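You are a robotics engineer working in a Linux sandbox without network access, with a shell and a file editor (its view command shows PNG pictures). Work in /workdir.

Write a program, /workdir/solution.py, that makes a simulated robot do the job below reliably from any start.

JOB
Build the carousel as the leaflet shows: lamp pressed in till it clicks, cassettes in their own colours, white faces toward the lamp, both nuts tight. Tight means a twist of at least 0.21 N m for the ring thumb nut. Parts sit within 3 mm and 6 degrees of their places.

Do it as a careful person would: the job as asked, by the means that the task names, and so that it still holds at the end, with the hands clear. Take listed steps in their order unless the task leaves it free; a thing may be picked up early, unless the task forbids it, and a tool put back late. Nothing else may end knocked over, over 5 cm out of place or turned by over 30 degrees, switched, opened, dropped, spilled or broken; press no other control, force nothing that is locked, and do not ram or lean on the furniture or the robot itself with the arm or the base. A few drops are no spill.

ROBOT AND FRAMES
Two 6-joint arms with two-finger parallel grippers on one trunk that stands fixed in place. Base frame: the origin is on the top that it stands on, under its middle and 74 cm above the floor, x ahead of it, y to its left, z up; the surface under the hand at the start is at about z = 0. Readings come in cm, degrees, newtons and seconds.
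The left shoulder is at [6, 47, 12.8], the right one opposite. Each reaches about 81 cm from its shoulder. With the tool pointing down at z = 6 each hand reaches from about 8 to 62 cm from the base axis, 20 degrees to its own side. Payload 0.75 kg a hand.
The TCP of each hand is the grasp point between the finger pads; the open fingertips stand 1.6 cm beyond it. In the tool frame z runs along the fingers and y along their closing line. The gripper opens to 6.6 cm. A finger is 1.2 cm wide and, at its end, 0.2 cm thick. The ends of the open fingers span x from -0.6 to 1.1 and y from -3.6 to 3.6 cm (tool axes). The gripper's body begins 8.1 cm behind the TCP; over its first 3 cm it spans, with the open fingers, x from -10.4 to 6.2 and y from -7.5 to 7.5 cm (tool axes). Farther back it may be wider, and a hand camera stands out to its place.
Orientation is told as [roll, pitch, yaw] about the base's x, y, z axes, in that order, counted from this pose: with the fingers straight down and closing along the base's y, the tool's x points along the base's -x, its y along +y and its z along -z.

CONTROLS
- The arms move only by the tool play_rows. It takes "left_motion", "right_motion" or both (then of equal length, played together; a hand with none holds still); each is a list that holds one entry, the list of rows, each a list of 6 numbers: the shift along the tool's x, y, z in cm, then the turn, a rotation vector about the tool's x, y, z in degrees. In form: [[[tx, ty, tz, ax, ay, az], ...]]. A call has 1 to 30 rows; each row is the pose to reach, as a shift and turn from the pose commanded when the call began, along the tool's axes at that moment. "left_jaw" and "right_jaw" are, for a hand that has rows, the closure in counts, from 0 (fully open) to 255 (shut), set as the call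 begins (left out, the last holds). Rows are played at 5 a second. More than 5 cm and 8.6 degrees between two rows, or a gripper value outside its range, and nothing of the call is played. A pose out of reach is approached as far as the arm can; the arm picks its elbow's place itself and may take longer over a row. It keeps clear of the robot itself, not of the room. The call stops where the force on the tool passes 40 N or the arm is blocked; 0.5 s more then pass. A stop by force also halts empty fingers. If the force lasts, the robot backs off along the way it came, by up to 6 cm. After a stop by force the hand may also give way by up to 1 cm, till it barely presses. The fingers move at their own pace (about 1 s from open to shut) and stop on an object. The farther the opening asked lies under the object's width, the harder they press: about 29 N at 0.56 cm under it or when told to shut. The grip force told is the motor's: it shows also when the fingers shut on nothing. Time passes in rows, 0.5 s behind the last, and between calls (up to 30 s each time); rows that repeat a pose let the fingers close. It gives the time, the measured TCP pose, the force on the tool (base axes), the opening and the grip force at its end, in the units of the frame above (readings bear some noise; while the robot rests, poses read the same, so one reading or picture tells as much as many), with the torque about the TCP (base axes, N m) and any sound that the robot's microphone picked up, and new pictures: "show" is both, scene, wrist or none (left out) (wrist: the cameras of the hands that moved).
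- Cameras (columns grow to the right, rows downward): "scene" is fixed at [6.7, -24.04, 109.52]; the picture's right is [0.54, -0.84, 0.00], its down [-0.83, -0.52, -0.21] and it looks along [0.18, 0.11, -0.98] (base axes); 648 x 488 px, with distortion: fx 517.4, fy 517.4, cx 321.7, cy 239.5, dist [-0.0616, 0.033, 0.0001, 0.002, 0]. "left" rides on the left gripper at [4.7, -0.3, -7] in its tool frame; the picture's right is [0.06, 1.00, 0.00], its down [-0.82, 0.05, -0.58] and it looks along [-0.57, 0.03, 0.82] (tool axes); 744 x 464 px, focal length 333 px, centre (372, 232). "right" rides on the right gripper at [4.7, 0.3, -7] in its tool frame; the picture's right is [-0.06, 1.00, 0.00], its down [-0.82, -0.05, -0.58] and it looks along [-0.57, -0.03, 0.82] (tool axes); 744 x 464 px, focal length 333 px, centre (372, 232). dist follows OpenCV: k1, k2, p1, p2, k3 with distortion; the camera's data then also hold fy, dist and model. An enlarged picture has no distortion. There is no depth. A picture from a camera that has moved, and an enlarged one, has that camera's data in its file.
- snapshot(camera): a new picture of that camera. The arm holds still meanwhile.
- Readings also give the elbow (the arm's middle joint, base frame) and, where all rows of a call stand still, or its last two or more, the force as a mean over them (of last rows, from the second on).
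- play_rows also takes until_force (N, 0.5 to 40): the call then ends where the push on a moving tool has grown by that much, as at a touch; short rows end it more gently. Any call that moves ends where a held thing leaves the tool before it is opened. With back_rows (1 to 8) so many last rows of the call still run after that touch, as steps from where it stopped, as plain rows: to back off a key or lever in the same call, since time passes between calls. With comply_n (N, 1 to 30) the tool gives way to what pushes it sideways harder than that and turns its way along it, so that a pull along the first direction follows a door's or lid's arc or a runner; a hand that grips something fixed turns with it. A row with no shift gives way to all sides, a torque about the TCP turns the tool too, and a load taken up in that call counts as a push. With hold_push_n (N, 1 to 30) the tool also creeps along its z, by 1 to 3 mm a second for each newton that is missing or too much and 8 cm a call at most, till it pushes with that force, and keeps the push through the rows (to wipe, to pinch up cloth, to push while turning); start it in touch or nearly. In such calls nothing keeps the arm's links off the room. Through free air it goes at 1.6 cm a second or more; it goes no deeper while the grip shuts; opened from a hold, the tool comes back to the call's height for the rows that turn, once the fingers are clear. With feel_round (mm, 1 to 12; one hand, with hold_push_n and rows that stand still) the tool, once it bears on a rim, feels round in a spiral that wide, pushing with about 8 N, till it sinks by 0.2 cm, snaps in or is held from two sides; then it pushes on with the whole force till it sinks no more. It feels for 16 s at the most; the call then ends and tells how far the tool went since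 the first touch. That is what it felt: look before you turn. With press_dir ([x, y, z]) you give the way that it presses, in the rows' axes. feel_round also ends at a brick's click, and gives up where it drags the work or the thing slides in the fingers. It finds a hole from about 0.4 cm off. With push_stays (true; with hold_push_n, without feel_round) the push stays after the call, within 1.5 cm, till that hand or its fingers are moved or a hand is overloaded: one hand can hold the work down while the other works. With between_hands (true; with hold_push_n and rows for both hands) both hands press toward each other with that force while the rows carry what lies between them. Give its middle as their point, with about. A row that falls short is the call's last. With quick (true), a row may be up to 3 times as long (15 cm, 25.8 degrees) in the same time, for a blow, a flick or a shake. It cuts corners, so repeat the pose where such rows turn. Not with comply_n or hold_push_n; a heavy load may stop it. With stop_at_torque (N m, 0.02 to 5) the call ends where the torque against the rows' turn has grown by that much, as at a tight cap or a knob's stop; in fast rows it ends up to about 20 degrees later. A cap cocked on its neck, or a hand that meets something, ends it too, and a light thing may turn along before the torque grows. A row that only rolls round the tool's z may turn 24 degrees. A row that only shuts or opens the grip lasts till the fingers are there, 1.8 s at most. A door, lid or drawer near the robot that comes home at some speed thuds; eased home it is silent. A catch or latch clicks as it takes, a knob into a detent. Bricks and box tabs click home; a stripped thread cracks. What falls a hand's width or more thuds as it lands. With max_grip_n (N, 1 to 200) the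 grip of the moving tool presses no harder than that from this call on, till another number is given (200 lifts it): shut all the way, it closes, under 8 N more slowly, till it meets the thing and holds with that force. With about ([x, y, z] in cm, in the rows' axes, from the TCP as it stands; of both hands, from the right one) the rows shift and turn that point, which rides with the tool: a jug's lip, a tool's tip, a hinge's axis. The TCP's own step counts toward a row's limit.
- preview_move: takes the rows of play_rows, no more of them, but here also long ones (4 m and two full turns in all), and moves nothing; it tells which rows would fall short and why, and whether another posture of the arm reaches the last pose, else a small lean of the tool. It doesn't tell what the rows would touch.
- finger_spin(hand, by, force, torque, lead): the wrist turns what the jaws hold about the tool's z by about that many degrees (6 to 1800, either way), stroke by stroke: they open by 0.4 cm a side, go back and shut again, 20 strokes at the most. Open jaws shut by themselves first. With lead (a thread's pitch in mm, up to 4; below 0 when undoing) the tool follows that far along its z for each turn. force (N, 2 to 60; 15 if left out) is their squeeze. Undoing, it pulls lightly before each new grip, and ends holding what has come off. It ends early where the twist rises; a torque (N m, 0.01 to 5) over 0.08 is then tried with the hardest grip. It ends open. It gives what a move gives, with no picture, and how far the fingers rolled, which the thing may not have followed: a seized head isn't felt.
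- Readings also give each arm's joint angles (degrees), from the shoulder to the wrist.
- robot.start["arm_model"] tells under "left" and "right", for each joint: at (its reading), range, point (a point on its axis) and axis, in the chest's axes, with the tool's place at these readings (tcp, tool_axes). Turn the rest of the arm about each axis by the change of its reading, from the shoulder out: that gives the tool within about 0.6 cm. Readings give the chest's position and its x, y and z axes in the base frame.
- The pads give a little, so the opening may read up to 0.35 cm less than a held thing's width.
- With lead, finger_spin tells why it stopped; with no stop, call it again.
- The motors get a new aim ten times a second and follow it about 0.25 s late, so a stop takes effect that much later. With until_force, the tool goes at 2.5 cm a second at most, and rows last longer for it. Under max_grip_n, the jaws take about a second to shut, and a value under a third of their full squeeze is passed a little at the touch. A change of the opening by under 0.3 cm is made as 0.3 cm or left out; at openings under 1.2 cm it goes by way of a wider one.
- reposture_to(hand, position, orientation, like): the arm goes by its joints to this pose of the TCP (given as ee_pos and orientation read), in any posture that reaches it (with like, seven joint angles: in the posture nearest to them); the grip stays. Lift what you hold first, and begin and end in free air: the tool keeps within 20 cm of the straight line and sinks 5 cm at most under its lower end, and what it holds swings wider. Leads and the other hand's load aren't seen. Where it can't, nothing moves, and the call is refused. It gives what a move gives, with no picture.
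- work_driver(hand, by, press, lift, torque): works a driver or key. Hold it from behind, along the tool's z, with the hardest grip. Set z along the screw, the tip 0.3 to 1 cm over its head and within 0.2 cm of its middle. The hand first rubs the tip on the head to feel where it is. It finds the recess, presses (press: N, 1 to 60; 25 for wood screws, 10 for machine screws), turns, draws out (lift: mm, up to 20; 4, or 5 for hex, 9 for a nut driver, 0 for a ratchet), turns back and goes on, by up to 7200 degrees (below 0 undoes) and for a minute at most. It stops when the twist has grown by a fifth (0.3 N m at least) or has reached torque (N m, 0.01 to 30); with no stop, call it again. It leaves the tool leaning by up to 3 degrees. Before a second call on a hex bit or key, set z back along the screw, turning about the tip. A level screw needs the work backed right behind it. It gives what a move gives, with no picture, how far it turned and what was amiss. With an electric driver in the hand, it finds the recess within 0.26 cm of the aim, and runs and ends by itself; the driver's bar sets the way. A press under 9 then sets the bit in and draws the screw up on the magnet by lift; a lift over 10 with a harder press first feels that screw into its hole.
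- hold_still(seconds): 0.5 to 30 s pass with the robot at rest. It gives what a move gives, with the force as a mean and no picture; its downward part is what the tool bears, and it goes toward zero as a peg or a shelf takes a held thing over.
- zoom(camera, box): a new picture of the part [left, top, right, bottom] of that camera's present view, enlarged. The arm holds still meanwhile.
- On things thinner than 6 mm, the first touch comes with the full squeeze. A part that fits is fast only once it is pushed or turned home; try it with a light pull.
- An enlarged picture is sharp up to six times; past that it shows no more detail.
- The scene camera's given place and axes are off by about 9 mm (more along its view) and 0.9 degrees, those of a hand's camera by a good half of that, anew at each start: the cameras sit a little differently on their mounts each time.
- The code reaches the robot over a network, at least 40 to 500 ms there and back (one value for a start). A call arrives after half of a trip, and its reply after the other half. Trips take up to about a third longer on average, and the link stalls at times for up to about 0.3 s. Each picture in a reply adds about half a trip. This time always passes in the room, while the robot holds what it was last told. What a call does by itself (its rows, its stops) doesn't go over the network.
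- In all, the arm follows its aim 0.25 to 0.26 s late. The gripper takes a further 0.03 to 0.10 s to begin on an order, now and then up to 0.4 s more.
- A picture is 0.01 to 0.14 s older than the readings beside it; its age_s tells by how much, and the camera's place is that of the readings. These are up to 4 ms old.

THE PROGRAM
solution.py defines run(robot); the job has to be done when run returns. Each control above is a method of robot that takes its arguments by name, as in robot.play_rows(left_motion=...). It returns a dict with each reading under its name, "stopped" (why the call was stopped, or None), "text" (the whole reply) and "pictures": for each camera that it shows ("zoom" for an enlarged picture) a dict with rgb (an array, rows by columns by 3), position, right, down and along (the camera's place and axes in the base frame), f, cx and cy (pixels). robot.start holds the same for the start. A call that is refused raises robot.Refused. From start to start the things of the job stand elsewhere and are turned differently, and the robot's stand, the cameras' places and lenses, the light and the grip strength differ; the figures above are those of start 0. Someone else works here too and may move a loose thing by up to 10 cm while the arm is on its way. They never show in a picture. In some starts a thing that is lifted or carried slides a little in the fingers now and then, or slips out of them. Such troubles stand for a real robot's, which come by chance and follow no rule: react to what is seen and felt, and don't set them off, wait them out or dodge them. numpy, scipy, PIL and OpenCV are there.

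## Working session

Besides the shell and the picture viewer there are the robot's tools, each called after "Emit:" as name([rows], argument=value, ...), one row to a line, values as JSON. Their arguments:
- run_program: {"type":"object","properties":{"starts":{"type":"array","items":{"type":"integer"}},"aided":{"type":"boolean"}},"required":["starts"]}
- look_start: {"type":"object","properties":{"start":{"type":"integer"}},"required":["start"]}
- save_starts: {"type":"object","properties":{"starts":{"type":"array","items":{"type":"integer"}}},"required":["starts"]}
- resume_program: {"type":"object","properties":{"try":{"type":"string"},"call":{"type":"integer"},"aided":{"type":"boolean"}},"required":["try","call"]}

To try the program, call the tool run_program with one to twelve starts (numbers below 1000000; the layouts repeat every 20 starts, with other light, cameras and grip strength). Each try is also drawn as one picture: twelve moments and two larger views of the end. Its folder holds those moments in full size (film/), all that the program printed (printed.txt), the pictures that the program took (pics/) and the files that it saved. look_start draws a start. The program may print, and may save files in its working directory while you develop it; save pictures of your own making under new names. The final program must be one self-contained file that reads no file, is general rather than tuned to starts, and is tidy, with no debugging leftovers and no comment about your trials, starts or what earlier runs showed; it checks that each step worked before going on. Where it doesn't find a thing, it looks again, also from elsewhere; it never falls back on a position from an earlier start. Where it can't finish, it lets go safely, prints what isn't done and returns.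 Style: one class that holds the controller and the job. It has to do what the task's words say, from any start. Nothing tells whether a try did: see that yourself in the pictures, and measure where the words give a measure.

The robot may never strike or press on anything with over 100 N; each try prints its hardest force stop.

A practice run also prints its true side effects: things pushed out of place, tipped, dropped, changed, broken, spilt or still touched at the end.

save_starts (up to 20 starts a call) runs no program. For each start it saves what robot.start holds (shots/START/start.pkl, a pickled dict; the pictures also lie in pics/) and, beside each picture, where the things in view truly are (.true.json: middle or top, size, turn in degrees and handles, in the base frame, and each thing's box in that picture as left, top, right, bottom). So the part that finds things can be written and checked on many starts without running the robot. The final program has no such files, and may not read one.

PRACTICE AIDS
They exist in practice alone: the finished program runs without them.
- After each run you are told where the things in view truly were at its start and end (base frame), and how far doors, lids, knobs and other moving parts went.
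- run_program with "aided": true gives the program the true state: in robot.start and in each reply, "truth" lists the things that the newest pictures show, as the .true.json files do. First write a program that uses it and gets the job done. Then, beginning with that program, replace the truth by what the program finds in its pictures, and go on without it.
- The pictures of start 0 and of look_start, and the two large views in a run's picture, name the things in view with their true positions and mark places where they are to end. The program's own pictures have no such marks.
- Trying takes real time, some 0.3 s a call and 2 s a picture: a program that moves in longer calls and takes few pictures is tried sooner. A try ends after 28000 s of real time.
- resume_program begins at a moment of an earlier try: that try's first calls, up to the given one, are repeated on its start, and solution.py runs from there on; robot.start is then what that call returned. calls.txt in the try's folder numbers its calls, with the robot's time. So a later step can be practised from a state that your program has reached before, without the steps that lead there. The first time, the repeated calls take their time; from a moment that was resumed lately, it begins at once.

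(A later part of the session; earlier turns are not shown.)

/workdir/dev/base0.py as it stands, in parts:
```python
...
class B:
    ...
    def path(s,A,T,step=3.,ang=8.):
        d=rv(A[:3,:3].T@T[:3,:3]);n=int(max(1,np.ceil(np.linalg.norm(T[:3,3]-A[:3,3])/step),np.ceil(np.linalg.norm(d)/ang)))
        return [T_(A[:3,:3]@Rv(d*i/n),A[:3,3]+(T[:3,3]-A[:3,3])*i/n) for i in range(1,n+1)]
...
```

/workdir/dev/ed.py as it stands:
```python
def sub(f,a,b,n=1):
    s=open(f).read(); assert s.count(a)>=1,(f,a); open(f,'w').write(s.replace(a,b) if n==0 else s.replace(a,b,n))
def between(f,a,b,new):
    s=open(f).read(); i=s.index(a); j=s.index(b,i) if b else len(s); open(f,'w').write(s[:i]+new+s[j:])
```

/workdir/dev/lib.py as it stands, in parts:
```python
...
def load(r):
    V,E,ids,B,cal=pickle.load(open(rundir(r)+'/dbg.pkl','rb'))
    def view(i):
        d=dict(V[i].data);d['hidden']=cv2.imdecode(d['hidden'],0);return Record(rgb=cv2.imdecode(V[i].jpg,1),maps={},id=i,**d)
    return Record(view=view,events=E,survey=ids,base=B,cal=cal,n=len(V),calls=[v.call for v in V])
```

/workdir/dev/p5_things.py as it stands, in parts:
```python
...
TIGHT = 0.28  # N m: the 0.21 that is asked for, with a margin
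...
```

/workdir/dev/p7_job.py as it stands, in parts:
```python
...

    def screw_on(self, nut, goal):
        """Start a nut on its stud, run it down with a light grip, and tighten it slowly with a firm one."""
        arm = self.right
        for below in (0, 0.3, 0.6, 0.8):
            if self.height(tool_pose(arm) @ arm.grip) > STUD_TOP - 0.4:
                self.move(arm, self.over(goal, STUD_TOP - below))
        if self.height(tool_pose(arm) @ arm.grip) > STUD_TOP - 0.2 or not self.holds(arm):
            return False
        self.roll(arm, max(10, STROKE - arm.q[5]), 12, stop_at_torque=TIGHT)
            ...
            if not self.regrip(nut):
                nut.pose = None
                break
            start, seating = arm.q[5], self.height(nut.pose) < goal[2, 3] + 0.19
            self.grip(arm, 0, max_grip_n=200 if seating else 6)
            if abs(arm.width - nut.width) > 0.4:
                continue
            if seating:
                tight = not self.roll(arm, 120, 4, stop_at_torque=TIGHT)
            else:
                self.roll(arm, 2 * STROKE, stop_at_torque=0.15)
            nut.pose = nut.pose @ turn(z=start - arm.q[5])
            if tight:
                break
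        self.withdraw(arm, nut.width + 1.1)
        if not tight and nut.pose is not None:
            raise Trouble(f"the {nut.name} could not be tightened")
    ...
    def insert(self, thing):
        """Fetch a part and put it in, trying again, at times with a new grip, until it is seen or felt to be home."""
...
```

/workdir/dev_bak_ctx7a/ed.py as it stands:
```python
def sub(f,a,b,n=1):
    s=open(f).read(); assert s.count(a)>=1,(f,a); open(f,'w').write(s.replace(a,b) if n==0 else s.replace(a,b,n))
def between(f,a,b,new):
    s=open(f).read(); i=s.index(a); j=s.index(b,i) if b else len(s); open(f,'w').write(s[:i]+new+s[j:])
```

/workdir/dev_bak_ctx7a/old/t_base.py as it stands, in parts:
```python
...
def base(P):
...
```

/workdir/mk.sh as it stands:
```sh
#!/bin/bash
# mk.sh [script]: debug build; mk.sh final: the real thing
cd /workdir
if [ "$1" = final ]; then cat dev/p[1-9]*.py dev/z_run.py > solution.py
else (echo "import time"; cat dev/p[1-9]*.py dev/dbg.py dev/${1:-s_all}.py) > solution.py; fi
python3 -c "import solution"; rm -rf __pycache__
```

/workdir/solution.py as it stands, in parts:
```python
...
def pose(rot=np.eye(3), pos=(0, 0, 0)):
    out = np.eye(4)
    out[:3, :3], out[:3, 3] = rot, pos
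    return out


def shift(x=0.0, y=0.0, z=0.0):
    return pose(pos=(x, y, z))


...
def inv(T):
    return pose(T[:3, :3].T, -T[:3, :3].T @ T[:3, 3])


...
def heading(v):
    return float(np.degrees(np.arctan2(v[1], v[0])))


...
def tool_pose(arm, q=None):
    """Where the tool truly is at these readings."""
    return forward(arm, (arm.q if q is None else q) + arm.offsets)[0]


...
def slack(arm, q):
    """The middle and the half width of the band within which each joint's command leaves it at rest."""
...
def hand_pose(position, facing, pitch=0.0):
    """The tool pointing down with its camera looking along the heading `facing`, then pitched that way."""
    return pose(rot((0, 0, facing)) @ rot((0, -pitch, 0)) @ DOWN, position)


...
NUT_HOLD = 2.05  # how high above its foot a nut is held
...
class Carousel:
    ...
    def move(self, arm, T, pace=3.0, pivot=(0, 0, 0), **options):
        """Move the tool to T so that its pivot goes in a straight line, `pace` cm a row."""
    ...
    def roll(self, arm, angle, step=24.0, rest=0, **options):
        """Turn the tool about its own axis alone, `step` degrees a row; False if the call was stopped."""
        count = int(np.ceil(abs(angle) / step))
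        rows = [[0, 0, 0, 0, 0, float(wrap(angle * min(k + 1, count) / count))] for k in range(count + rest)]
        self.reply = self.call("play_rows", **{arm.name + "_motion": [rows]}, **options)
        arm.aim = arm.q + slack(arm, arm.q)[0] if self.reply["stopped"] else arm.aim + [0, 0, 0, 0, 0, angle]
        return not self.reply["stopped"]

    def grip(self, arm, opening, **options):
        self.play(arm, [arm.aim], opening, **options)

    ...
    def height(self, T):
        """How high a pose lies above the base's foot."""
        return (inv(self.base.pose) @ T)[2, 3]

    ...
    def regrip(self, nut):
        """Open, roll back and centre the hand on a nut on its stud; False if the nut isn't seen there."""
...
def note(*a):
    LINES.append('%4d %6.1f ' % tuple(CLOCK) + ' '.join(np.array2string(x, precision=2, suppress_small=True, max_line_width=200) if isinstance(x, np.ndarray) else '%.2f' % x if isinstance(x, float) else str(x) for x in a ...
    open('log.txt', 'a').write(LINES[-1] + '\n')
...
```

```bash
cd /workdir && sed -n 425,477p dev/p7_job.py; cat rs.sh; ls dev/s_*; cat dev/s_aside.py; grep -n "^TIGHT\|^STROKE" dev/p*.py; python3 -c "
import json;d=json.load(open('shots/0/pics/000_scene.true.json'));print(type(d));
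L=d if isinstance(d,list) else d.get('things',d)
print([x for x in L if 'nut' in str(x)][:1])"
```

```text
    def faces_lamp(self, cassette):
        """Look from over the lamp whether a cassette in its slot turns its white face that way."""
        T = hand_pose(apply(self.base.pose, [0, 0, 22]), heading(-tool_pose(self.right)[:3, 0]))
        self.travel(self.right, T @ shift(1), opening=OPEN, rest=1)
        return facing_margin(self.look(self.right), cassette, cassette.pose) > -0.15

    def press_in(self, lamp, goal):
        """Put the lamp into its socket and press ever harder until it clicks: first in the grip, then on its top."""
        arm, self.clicked = self.right, False
        if not (self.lower(lamp, goal) and self.in_place(lamp, goal) or self.clicked):
            return False
        for newtons in (12, 16, 20, 24):
            if not self.clicked and self.holds(arm):
                self.push(arm, newtons, lowest(arm))
        attitude = tool_pose(arm)[:3, :3]
        if self.holds(arm):
            self.let_go(arm)
        else:
            self.withdraw(arm, lamp.width + 1.0)
        if not self.clicked and self.in_place(lamp, goal):
            tip = FINGERTIP + [0.3, 0, 0]
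            top = pose(attitude, apply(lamp.pose, [0, 0, lamp.shape.size[2]])) @ shift(*-tip)
            self.grip(arm, 0)
            self.settle(arm, shift(z=0.6) @ top, tip)
            self.move(arm, top, 0.3, tip)
            for newtons in (16, 22, 28, 34):
                if not self.clicked:
                    self.push(arm, newtons, tip)
            self.withdraw(arm, 0)
        return self.clicked

    def regrip(self, nut):
        """Open, roll back and centre the hand on a nut on its stud; False if the nut isn't seen there."""
        arm = self.right
        self.grip(arm, nut.width + 1.1)
        self.roll(arm, -STROKE - arm.q[5])
        view, found, place = self.look(arm), Record(share=0.0), inv(self.base.pose) @ nut.pose
        self.see_base(view)
        for yaw in (0, 24, -24):
            if found.share < 0.55:
                start = self.base.pose @ place @ turn(z=yaw)
                found = best_of(found, refit(view, nut.shape, start, [0.2, 0.2, 0.3, 1, 1, 8], 28))
        if found.share < 0.35:
            return False
        nut.pose = found.pose
        T = hand_pose(nut.pose[:3, 3] + [0, 0, NUT_HOLD], heading(-tool_pose(arm)[:3, 0]))
        for _ in range(4):
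            self.move(arm, T)
            miss = gap(T, tool_pose(arm))
            if norm(miss[:2]) < 0.22 and abs(miss[2]) < 0.3:
                break
        return True

#!/bin/bash
# rs.sh run[_start] call [script]: build for resuming
s='*'; [[ $1 == *_* ]] && s=${1#*_}
cd /workdir; ./mk.sh $3; echo "RESUME = '$(ls -d /workdir/runs/$(printf %03d ${1%%_*})_start$s | head -1)/ck_$2.pkl'" >> solution.py
dev/s_all.py
dev/s_aside.py
dev/s_drops.py
dev/s_lie.py
dev/s_moved.py
dev/s_nut.py
dev/s_nut2.py
dev/s_nut3.py
dev/s_test.py
dev/s_two.py
def script(job):
    job.fetch(job.sleeve, aside=True)
    job.insert(job.sleeve)
    job.fetch(job.ring, aside=True)
    job.insert(job.ring)
    job.clear_hands()
dev/p5_things.py:14:STROKE = 144.0  # the wrist's roll to either side in turning a nut
dev/p5_things.py:15:TIGHT = 0.28  # N m: the 0.21 that is asked for, with a margin
<class 'dict'>
[{'name': 'ring thumb nut', 'centre': [45.3, 13.8, 1.4], 'size': [3.1, 3.0, 1.7], 'yaw': 65.0, 'tilt': 0, 'foot_top_z': [0.5, 2.2], 'box': [269, 109, 283, 123]}]
```

```bash
cd /workdir && grep -n "def roll" -A14 dev/p6_ctrl.py; grep -n "def play" -A32 dev/p6_ctrl.py; cat dev/s_nut3.py; sed -n 1,200p dev/dbg.py | grep -n "RESUME" -B3 -A22 | head -70
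```

```text
129:    def roll(self, arm, angle, step=24.0, rest=0, **options):
130-        """Turn the tool about its own axis alone, `step` degrees a row; False if the call was stopped."""
131-        count = int(np.ceil(abs(angle) / step))
132-        rows = [[0, 0, 0, 0, 0, float(wrap(angle * min(k + 1, count) / count))] for k in range(count + rest)]
133-        self.reply = self.call("play_rows", **{arm.name + "_motion": [rows]}, **options)
134-        arm.aim = arm.q + slack(arm, arm.q)[0] if self.reply["stopped"] else arm.aim + [0, 0, 0, 0, 0, angle]
135-        return not self.reply["stopped"]
136-
137-    def grip(self, arm, opening, **options):
138-        self.play(arm, [arm.aim], opening, **options)
139-
140-    # ------------------------------------------------------------ looking
141-
142-    def look(self, arm):
143-        picture = self.robot.snapshot(camera=arm.name)["pictures"][arm.name]
38:    def play(self, arm, aims, opening=None, **options):
39-        """Play joint commands as rows; False if the call was stopped."""
40-        if opening is not None:
41-            options[arm.name + "_jaw"] = int(np.clip(round((OPEN - opening) / OPEN * 255), 0, 255))
42-        for first in range(0, len(aims), 20):
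43-            origin = inv(forward(arm, arm.aim)[0])
44-            steps = [origin @ forward(arm, aim)[0] for aim in aims[first:first + 20]]
45-            options[arm.name + "_motion"] = [[[*map(float, step[:3, 3]), *map(float, rotvec(step))] for step in steps]]
46-            self.reply = self.call("play_rows", **options)
47-            arm.aim = aims[first:first + 20][-1]
48-            if self.reply["stopped"]:
49-                arm.aim = arm.q + slack(arm, arm.q)[0]
50-                return False
51-        return True
52-
53-    def follow(self, arm, path, rest=0, **options):
54-        """Lead the joints along a path, each commanded beyond it by its friction's slack."""
55-        middle, half = slack(arm, arm.q)
56-        side, last, aims = np.zeros(6), arm.q, []
57-        for q in path:
58-            going = np.abs(q - last) > 0.05
59-            side, last = np.where(going, np.sign(q - last), side), np.where(going, q, last)
60-            middle, half = slack(arm, q)
61-            aims.append(last + middle + half * side)
62-        start = arm.q
63-        done = self.play(arm, spaced(arm, [arm.aim] + aims) + aims[-1:] * rest, **options)
64-        if done:
65-            middle, half = slack(arm, arm.q)
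66-            offset = arm.aim - arm.q - middle
67-            offset += 0.6 * (side * (arm.q - start) > 0.25) * (half * side - offset)
68-            arm.aim = arm.q + middle + np.clip(offset, -half, half)
69-        return done
70-
def script(job):
    arm = job.right; nut = job.nuts[1]
    job.fetch(nut)
    goal = inv(job.base.pose) @ job.best_goal(arm, nut, arm.grip, [job.base.pose @ g for g in nut.goals])[0]
    def where(tag):
        P = inv(job.base.pose) @ tool_pose(arm) @ arm.grip
        note(tag, P[:3, 3], 'lean %.1f q6 %.1f w %.2f' % (lean(P), arm.q[5], arm.width), 'F', arm.force, 'Tz', job.reply['right_torque'][2])
    for off in (0, 0.25, -0.45):
        g = shift(off * .7, off * .7) @ goal
        job.bring_over(nut, g, nut.entry + 0.25)
        for z in (14.4, 14.1, 13.8, 13.6):
            job.move(arm, job.base.pose @ shift(z=z - goal[2, 3]) @ g @ inv(arm.grip)); where('down')
        if off:
            job.play(arm, [arm.aim] * 2, hold_push_n=8, feel_round=5); where('felt'); arm.aim = arm.q + slack(arm, arm.q)[0]
        v = job.look(arm); G = arm.grip; job.see_load(arm, v); job.see_base(v); where('seen'); arm.grip = G
        job.move(arm, shift(z=2.5) @ tool_pose(arm), 0.8); where('up')
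96-    job.scene = d['scene']; job.sightings = d['sightings']
97-    for s in job.sightings: s.arm = job.arms[s.arm.name == 'right']
98-    CLOCK[0] = int(path.split('_')[-1][:-4])
99:RESUME = None
100-def run(robot):
101-    t0 = time.time(); spy = Spy(robot)
102:    if RESUME: spy.start = {**pickle.load(open('/workdir/shots/0/start.pkl', 'rb')), **robot.start}
103-    job = Carousel(spy); JOB.append(job)
104:    if RESUME: restore(job, RESUME)
105-    try: script(job)
106-    except Exception: note(traceback.format_exc()[-900:]); print(LINES[-1].strip().split('\n')[-1])
107-    import resource; note('real', time.time() - t0, 'MB', resource.getrusage(0).ru_maxrss // 1024)
108-    pickle.dump((TRACE, [Record(**{**a.__dict__, 'load': None}) for a in job.arms]), open('trace.pkl', 'wb'))
109-    for v in VIEWS: _freeze(v)
110-    pickle.dump((VIEWS, EVENTS, [v.id for v in job.views], job.base.pose, [(a.offsets, a.mount) for a in job.arms]), open('dbg.pkl', 'wb'))
```

```bash
cd /workdir && cat > dev/s_twist.py <<'E'
def script(job):
    arm = job.right
    nut = [n for n in job.nuts if n.seat is not None][-1]
    nut.pose = job.base.pose @ shift(z=0.0) @ nut.seat
    T = hand_pose(nut.pose[:3, 3] + [0, 0, NUT_HOLD + 2], heading(-tool_pose(arm)[:3, 0]))
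    job.move(arm, T)
    def probe(sign, n, limit):
        job.regrip(nut); job.regrip(nut)
        note('PROBE yaw %.1f h %.2f' % (heading(nut.pose[:3, 0]), job.height(nut.pose)))
        job.roll(arm, 72, rest=1)
        job.grip(arm, 0, max_grip_n=200)
        for k in range(n):
            job.roll(arm, sign * 1.0, rest=2)
            tz = job.reply['right_torque'][2]
            note('PROBE', sign, k, 'q6 %.1f aim %.1f Tz %.2f w %.2f' % (arm.q[5], arm.aim[5], tz, arm.width))
            if abs(tz) > limit: break
        arm.aim = arm.q + slack(arm, arm.q)[0]
        job.roll(arm, 0.01, rest=1)
    probe(1, 14, 0.33)
    probe(-1, 24, 0.8)
    job.regrip(nut)
    note('PROBE yaw %.1f h %.2f' % (heading(nut.pose[:3, 0]), job.height(nut.pose)))
E
./rs.sh 47_54 693 s_twist; tail -1 solution.py
```

```text
RESUME = '/workdir/runs/047_start54/ck_693.pkl'
```

Emit:
resume_program(try="runs/047_start54", call=693)

```text
start 54: the program ran to its end; ended at 1264 s after 68 calls; force stops 0; side effects: none; picture: runs/048_start54/film.png
truly, at the start (base frame, cm): carousel base middle [39.1, -15.6, 7.2], turned -97.0 degrees; red strip cassette middle [39.0, 1.3, 5.5], turned 109.0 degrees; orange strip cassette middle [44.8, -46.0, 5.5], turned -90.0 degrees; yellow strip cassette middle [28.6, 21.7, 5.5], turned -136.0 degrees; green strip cassette middle [44.8, -34.0, 5.5], turned -90.0 degrees; teal strip cassette middle [44.8, -52.0, 5.5], turned -90.0 degrees; blue strip cassette middle [38.6, 22.0, 5.5], turned 168.0 degrees; purple strip cassette middle [47.7, -39.4, 5.5], turned -62.0 degrees; brown strip cassette middle [37.4, 14.6, 5.5], turned -104.0 degrees; filter sleeve middle [26.1, 6.5, 6.1], turned 70.0 degrees; carousel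 top ring middle [29.0, -40.7, 2.2], turned 21.0 degrees; arc lamp middle [44.4, 5.4, 5.7], turned -87.0 degrees; ring thumb nut middle [46.5, 21.9, 1.4], turned 83.0 degrees; ring thumb nut middle [37.4, 7.9, 1.4], turned 81.0 degrees; lamp tray middle [35.6, 11.0, 1.1], turned -87.0 degrees; light carousel leaflet middle [62.0, -16.0, 13.3], turned -90.0 degrees
truly, at the end (base frame, cm): carousel base middle [39.1, -15.6, 7.2], turned -97.0 degrees; red strip cassette middle [35.4, -9.0, 7.0], turned 29.0 degrees; orange strip cassette middle [32.3, -12.4, 7.0], turned 65.0 degrees; yellow strip cassette middle [31.7, -17.0, 7.0], turned 101.0 degrees; green strip cassette middle [33.9, -21.1, 7.0], turned 137.0 degrees; teal strip cassette middle [42.7, -22.2, 7.0], turned -151.0 degrees; blue strip cassette middle [46.0, -18.8, 7.0], turned -115.0 degrees; purple strip cassette middle [46.6, -14.1, 7.0], turned -79.0 degrees; brown strip cassette middle [44.3, -10.0, 7.0], turned -43.0 degrees; filter sleeve middle [39.2, -15.7, 7.6], turned 47.0 degrees; carousel top ring middle [39.1, -15.6, 13.4], turned 83.0 degrees; arc lamp middle [39.1, -15.6, 7.2], turned -94.0 degrees; ring thumb nut middle [46.5, 21.9, 1.4], turned 83.0 degrees; ring thumb nut middle [38.2, -23.1, 13.8], turned 14.0 degrees; light carousel leaflet middle [62.0, -16.0, 13.3], turned -90.0 degrees; ring tray middle [35.0, -43.0, 1.1], turned -90.0 degrees
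```

```bash
cd /workdir && grep PROBE runs/048_start54/log.txt | cut -c1-100
```

```text
 702 1183.0 PROBE yaw -7.1 h 13.14
 705 1187.5 PROBE 1 0 q6 -71.2 aim -70.7 Tz 0.11 w 2.99
 706 1189.0 PROBE 1 1 q6 -70.2 aim -69.7 Tz 0.09 w 2.96
 707 1190.4 PROBE 1 2 q6 -69.1 aim -68.7 Tz 0.10 w 2.96
 708 1191.9 PROBE 1 3 q6 -67.8 aim -67.7 Tz 0.06 w 2.92
 709 1193.4 PROBE 1 4 q6 -67.0 aim -66.7 Tz 0.11 w 2.92
 710 1194.8 PROBE 1 5 q6 -66.2 aim -65.7 Tz 0.12 w 2.92
 711 1196.2 PROBE 1 6 q6 -65.3 aim -64.7 Tz 0.18 w 2.92
 712 1197.6 PROBE 1 7 q6 -64.5 aim -63.7 Tz 0.15 w 2.92
 713 1199.1 PROBE 1 8 q6 -63.7 aim -62.7 Tz 0.20 w 2.92
 714 1200.5 PROBE 1 9 q6 -62.6 aim -61.7 Tz 0.23 w 2.89
 715 1202.0 PROBE 1 10 q6 -61.3 aim -60.7 Tz 0.24 w 2.89
 716 1203.5 PROBE 1 11 q6 -60.9 aim -59.7 Tz 0.26 w 2.89
 717 1204.9 PROBE 1 12 q6 -60.1 aim -58.7 Tz 0.29 w 2.89
 718 1206.3 PROBE 1 13 q6 -58.8 aim -57.7 Tz 0.34 w 2.89
 729 1219.0 PROBE yaw -9.1 h 13.14
 732 1223.2 PROBE -1 0 q6 -72.0 aim -72.9 Tz -0.21 w 3.03
 733 1224.7 PROBE -1 1 q6 -72.5 aim -73.9 Tz -0.27 w 3.03
 734 1226.1 PROBE -1 2 q6 -73.5 aim -74.9 Tz -0.28 w 3.03
 735 1227.5 PROBE -1 3 q6 -74.7 aim -75.9 Tz -0.26 w 3.03
 736 1229.0 PROBE -1 4 q6 -75.8 aim -76.9 Tz -0.28 w 3.03
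 737 1230.5 PROBE -1 5 q6 -77.2 aim -77.9 Tz -0.20 w 3.03
 738 1231.9 PROBE -1 6 q6 -78.0 aim -78.9 Tz -0.26 w 3.03
 739 1233.3 PROBE -1 7 q6 -78.6 aim -79.9 Tz -0.21 w 3.03
 740 1234.7 PROBE -1 8 q6 -80.3 aim -80.9 Tz -0.16 w 3.03
 741 1236.2 PROBE -1 9 q6 -81.1 aim -81.9 Tz -0.17 w 3.03
 742 1237.6 PROBE -1 10 q6 -81.8 aim -82.9 Tz -0.17 w 3.03
 743 1239.0 PROBE -1 11 q6 -83.0 aim -83.9 Tz -0.16 w 3.03
 744 1240.4 PROBE -1 12 q6 -84.3 aim -84.9 Tz -0.11 w 3.03
 745 1241.8 PROBE -1 13 q6 -85.2 aim -85.9 Tz -0.16 w 3.03
 746 1243.3 PROBE -1 14 q6 -86.1 aim -86.9 Tz -0.15 w 3.03
 747 1244.7 PROBE -1 15 q6 -87.3 aim -87.9 Tz -0.12 w 3.03
 748 1246.1 PROBE -1 16 q6 -88.3 aim -88.9 Tz -0.13 w 3.03
 749 1247.6 PROBE -1 17 q6 -89.3 aim -89.9 Tz -0.14 w 3.03
 750 1249.0 PROBE -1 18 q6 -90.7 aim -90.9 Tz -0.10 w 3.03
 751 1250.4 PROBE -1 19 q6 -91.3 aim -91.9 Tz -0.13 w 3.03
 752 1251.9 PROBE -1 20 q6 -92.6 aim -92.9 Tz -0.05 w 3.03
 753 1253.3 PROBE -1 21 q6 -93.2 aim -93.9 Tz -0.09 w 3.03
 754 1254.8 PROBE -1 22 q6 -94.6 aim -94.9 Tz -0.07 w 3.03
 755 1256.2 PROBE -1 23 q6 -95.1 aim -95.9 Tz -0.09 w 3.03
 761 1263.4 PROBE yaw 13.7 h 13.13
```

```bash
cd /workdir; cat > dev/s_twist.py <<'E'
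def script(job):
    arm = job.right
    nut = [n for n in job.nuts if n.seat is not None][-1]
    nut.pose = job.base.pose @ shift(z=0.0) @ nut.seat
    T = hand_pose(nut.pose[:3, 3] + [0, 0, NUT_HOLD + 2], heading(-tool_pose(arm)[:3, 0]))
    job.move(arm, T)
    def seen():
        job.regrip(nut); job.regrip(nut)
        note('PROBE yaw %.1f rel %.1f base %.1f h %.2f' % (heading(nut.pose[:3, 0]), heading((inv(job.base.pose) @ nut.pose)[:3, 0]), heading(job.base.pose[:3, 0]), job.height(nut.pose)), job.base.pose[:2, 3])
    def probe(sign, n, limit, step):
        seen()
        job.roll(arm, 72 - 10 * sign, rest=1)
        free = []
        for k in range(5):
            job.roll(arm, sign * 2, rest=2); free.append(job.reply['right_torque'][2])
        note('PROBE free', free)
        job.grip(arm, 0, max_grip_n=200)
        row = []
        for k in range(n):
            job.roll(arm, sign * step, rest=2)
            tz = job.reply['right_torque'][2]
            row.append('%.0f:%.2f' % (arm.q[5], tz))
            if abs(tz) > limit: break
        note('PROBE', sign, ' '.join(row), 'w %.2f' % arm.width)
    probe(1, 20, 0.39, 2)
    probe(1, 20, 0.47, 2)
    probe(1, 20, 0.55, 2)
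    probe(-1, 24, 0.9, 2)
    seen()
E
./rs.sh 47_54 693 s_twist; tail -1 solution.py
```

```text
RESUME = '/workdir/runs/047_start54/ck_693.pkl'
```

Emit:
resume_program(try="runs/047_start54", call=693)

```text
start 54: the program ran to its end; ended at 1352 s after 133 calls; force stops 0; side effects: none; picture: runs/049_start54/film.png
truly, at the start (base frame, cm): carousel base middle [39.1, -15.6, 7.2], turned -97.0 degrees; red strip cassette middle [39.0, 1.3, 5.5], turned 109.0 degrees; orange strip cassette middle [44.8, -46.0, 5.5], turned -90.0 degrees; yellow strip cassette middle [28.6, 21.7, 5.5], turned -136.0 degrees; green strip cassette middle [44.8, -34.0, 5.5], turned -90.0 degrees; teal strip cassette middle [44.8, -52.0, 5.5], turned -90.0 degrees; blue strip cassette middle [38.6, 22.0, 5.5], turned 168.0 degrees; purple strip cassette middle [47.7, -39.4, 5.5], turned -62.0 degrees; brown strip cassette middle [37.4, 14.6, 5.5], turned -104.0 degrees; filter sleeve middle [26.1, 6.5, 6.1], turned 70.0 degrees; carousel top ring middle [29.0, -40.7, 2.2], turned 21.0 degrees; arc lamp middle [44.4, 5.4, 5.7], turned -87.0 degrees; ring thumb nut middle [46.5, 21.9, 1.4], turned 83.0 degrees; ring thumb nut middle [37.4, 7.9, 1.4], turned 81.0 degrees; lamp tray middle [35.6, 11.0, 1.1], turned -87.0 degrees; light carousel leaflet middle [62.0, -16.0, 13.3], turned -90.0 degrees
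truly, at the end (base frame, cm): carousel base middle [39.1, -15.6, 7.2], turned -97.0 degrees; red strip cassette middle [35.4, -9.0, 7.0], turned 29.0 degrees; orange strip cassette middle [32.3, -12.4, 7.0], turned 65.0 degrees; yellow strip cassette middle [31.7, -17.0, 7.0], turned 101.0 degrees; green strip cassette middle [33.9, -21.1, 7.0], turned 137.0 degrees; teal strip cassette middle [42.7, -22.3, 7.0], turned -151.0 degrees; purple strip cassette middle [46.6, -14.2, 7.0], turned -79.0 degrees; brown strip cassette middle [44.4, -10.1, 7.0], turned -43.0 degrees; filter sleeve middle [39.2, -15.7, 7.6], turned 47.0 degrees; carousel top ring middle [39.1, -15.6, 13.4], turned 83.0 degrees; arc lamp middle [39.1, -15.6, 7.2], turned -95.0 degrees; ring thumb nut middle [46.5, 21.9, 1.4], turned 83.0 degrees; ring thumb nut middle [38.2, -23.2, 13.8], turned 15.0 degrees; ring tray middle [35.0, -43.0, 1.1], turned -90.0 degrees; light carousel leaflet middle [62.0, -16.0, 13.3], turned -90.0 degrees; black coupling middle [51.5, -42.3, 0.9], turned 148.0 degrees
```

```bash
cd /workdir && grep "PROBE\|heard" runs/049_start54/log.txt | cut -c1-400
```

```text
 702 1182.9 PROBE yaw -7.2 rel 90.1 base -97.3 h 13.14 [ 39.32 -15.51]
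 708 1191.9 PROBE free [0.01, 0.05, 0.0, 0.02, 0.0]
 718 1206.0 PROBE 1 -71:0.16 -68:0.04 -66:0.10 -65:0.20 -63:0.17 -61:0.25 -60:0.28 -57:0.30 -56:0.42 w 2.89
 726 1215.0 PROBE yaw -10.6 rel 86.5 base -97.0 h 13.15 [ 39.32 -15.61]
 732 1223.8 PROBE free [0.01, 0.05, 0.0, 0.02, -0.03]
 744 1240.8 PROBE 1 -71:0.29 -69:0.21 -66:0.06 -64:0.09 -62:0.10 -60:0.16 -59:0.26 -57:0.34 -55:0.43 -53:0.40 -52:0.51 w 2.92
 752 1249.6 PROBE yaw -14.1 rel 83.1 base -97.2 h 13.15 [ 39.35 -15.51]
 758 1258.7 PROBE free [-0.02, 0.0, 0.0, 0.04, 0.03]
 779 1288.8 PROBE 1 -71:0.29 -68:0.08 -66:0.08 -64:0.04 -62:0.10 -61:0.15 -59:0.20 -57:0.17 -55:0.26 -53:0.28 -51:0.33 -49:0.31 -48:0.38 -45:0.32 -43:0.38 -41:0.33 -39:0.21 -37:0.36 -35:0.19 -33:0.14 w 2.82
 787 1298.0 PROBE yaw -16.9 rel 80.5 base -97.4 h 13.15 [ 39.34 -15.54]
 793 1307.1 PROBE free [0.01, 0.01, -0.02, 0.04, 0.02]
 818 1342.8 PROBE -1 -73:-0.15 -75:-0.23 -77:-0.18 -79:-0.11 -81:-0.17 -83:-0.09 -85:-0.16 -86:-0.31 -88:-0.41 -89:-0.49 -92:-0.44 -94:-0.41 -96:-0.31 -98:-0.29 -100:-0.27 -103:-0.27 -104:-0.24 -107:-0.18 -109:-0.13 -111:-0.14 -113:-0.12 -115:-0.15 -117:-0.10 -119:-0.07 w 2.92
 826 1351.4 PROBE yaw 14.8 rel 112.2 base -97.4 h 13.14 [ 39.32 -15.55]
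```

```bash
cd /workdir && cp -r dev dev_bak_ctx8a && python3 - <<'E'
import sys; sys.path.insert(0,'dev')
from ed import sub
sub('dev/p7_job.py', '''    def screw_on(self, nut, goal):''', '''    def tighten(self, arm):
        """Turn a seated nut on in small steps, reading the twist after each; True if it has come to be tight."""
        twist = 0.0
        for _ in range(12):
            if twist < FIRM:
                self.roll(arm, 2, rest=2)
                twist = max(twist, self.reply[arm.name + "_torque"][2])
        return twist >= TIGHT

    def screw_on(self, nut, goal):''')
sub('dev/p7_job.py', "tight = not self.roll(arm, 120, 4, stop_at_torque=TIGHT)", "tight = not self.roll(arm, 120, 4, stop_at_torque=TIGHT) and self.tighten(arm)")
sub('dev/p5_things.py', "TIGHT = 0.28  # N m: the 0.21 that is asked for, with a margin", "TIGHT = 0.28  # N m: the 0.21 that is asked for, with a margin for the wrist's friction\nFIRM = 0.37  # N m: the twist that is aimed at")
E
grep -n "TWIST" -B6 -A3 dev/dbg.py; grep -n "def withdraw" -A16 dev/p7_job.py; grep -n "for name in\|WATCH\|'screw_on'" dev/dbg.py
```

```text
11-    def __getattr__(s, name):
12-        def f(**k):
13-            r = getattr(s.r, name)(**k); CLOCK[0] += 1; CLOCK[1] = r.get('clock', CLOCK[1])
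14-            known = ('clock', 'left', 'right', 'chest')
15-            extra = [l for l in r['text'].split('\n') if l and not l.startswith(known) and not (l.startswith('stops so far') and not r['stopped'])]
16-            if name not in ('snapshot', 'zoom') and (r['stopped'] or extra or name != 'play_rows'): note('   <', name, ' | '.join(extra).replace('the commanded pose now lies on the row\'s line, as far along as the tool got', '').replace('the force on the tool changed by as much as was asked', 'FORCE')[:500])
17:            if r['stopped'] and 'stop_at_torque' in k: note('   TWIST', k['stop_at_torque'], r['right_torque'], r['right_ft_force'])
18-            return r
19-        return f
20-_make_view, _fit, VIEWS = make_view, fit, []
272:    def withdraw(self, arm, opening):
273-        self.grip(arm, min(OPEN, opening), max_grip_n=200)
274-        self.move(arm, shift(z=3.5) @ tool_pose(arm), 1.2, FINGERTIP, rest=1)
275-
276-    def let_go(self, arm):
277-        thing, arm.load = arm.load, None
278-        thing.pose = tool_pose(arm) @ arm.grip
279-        self.withdraw(arm, span(thing, inv(arm.grip)) + 1.0)
280-
281-    def free_spots(self, radius):
282-        """Bare places of this radius on the bench that both hands reach well, the best first."""
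283-        far = np.max([norm(TABLE[:, :2] - arm.shoulder[:2]) for arm in self.arms], 0)
284-        near = (far < 54) & (TABLE[:, 0] > MAST_RADIUS + radius + 2.4)
285-        cells, disc = TABLE[near], np.concatenate([round_about(radius * k / 3, 0, 8 * k) for k in (1, 2, 3)])
286-        cost = 20 * vote(self.views, cells, [("edge", disc, 1)])[0] + far[near] / 4
287-        for other in self.parts + [self.base]:
288-            if other.pose is not None and all(other is not arm.load for arm in self.arms):
```

```bash
cd /workdir && python3 - <<'E'
import sys; sys.path.insert(0,'dev')
from ed import sub
sub('dev/dbg.py', "            if r['stopped'] and 'stop_at_torque' in k:", "            if name == 'play_rows' and k.get('right_motion', [[0]])[0][0] == [0, 0, 0, 0, 0, 2.0]: note('   STEP', r['right_torque'][2], r['right_joint angles'][-1], r['right_width'])\n            if r['stopped'] and 'stop_at_torque' in k:")
E
./mk.sh && tail -3 solution.py | cut -c1-80
```

```text
    job.insert = guarded
    if RESUME: job.survey = lambda: None
    job.build()
```

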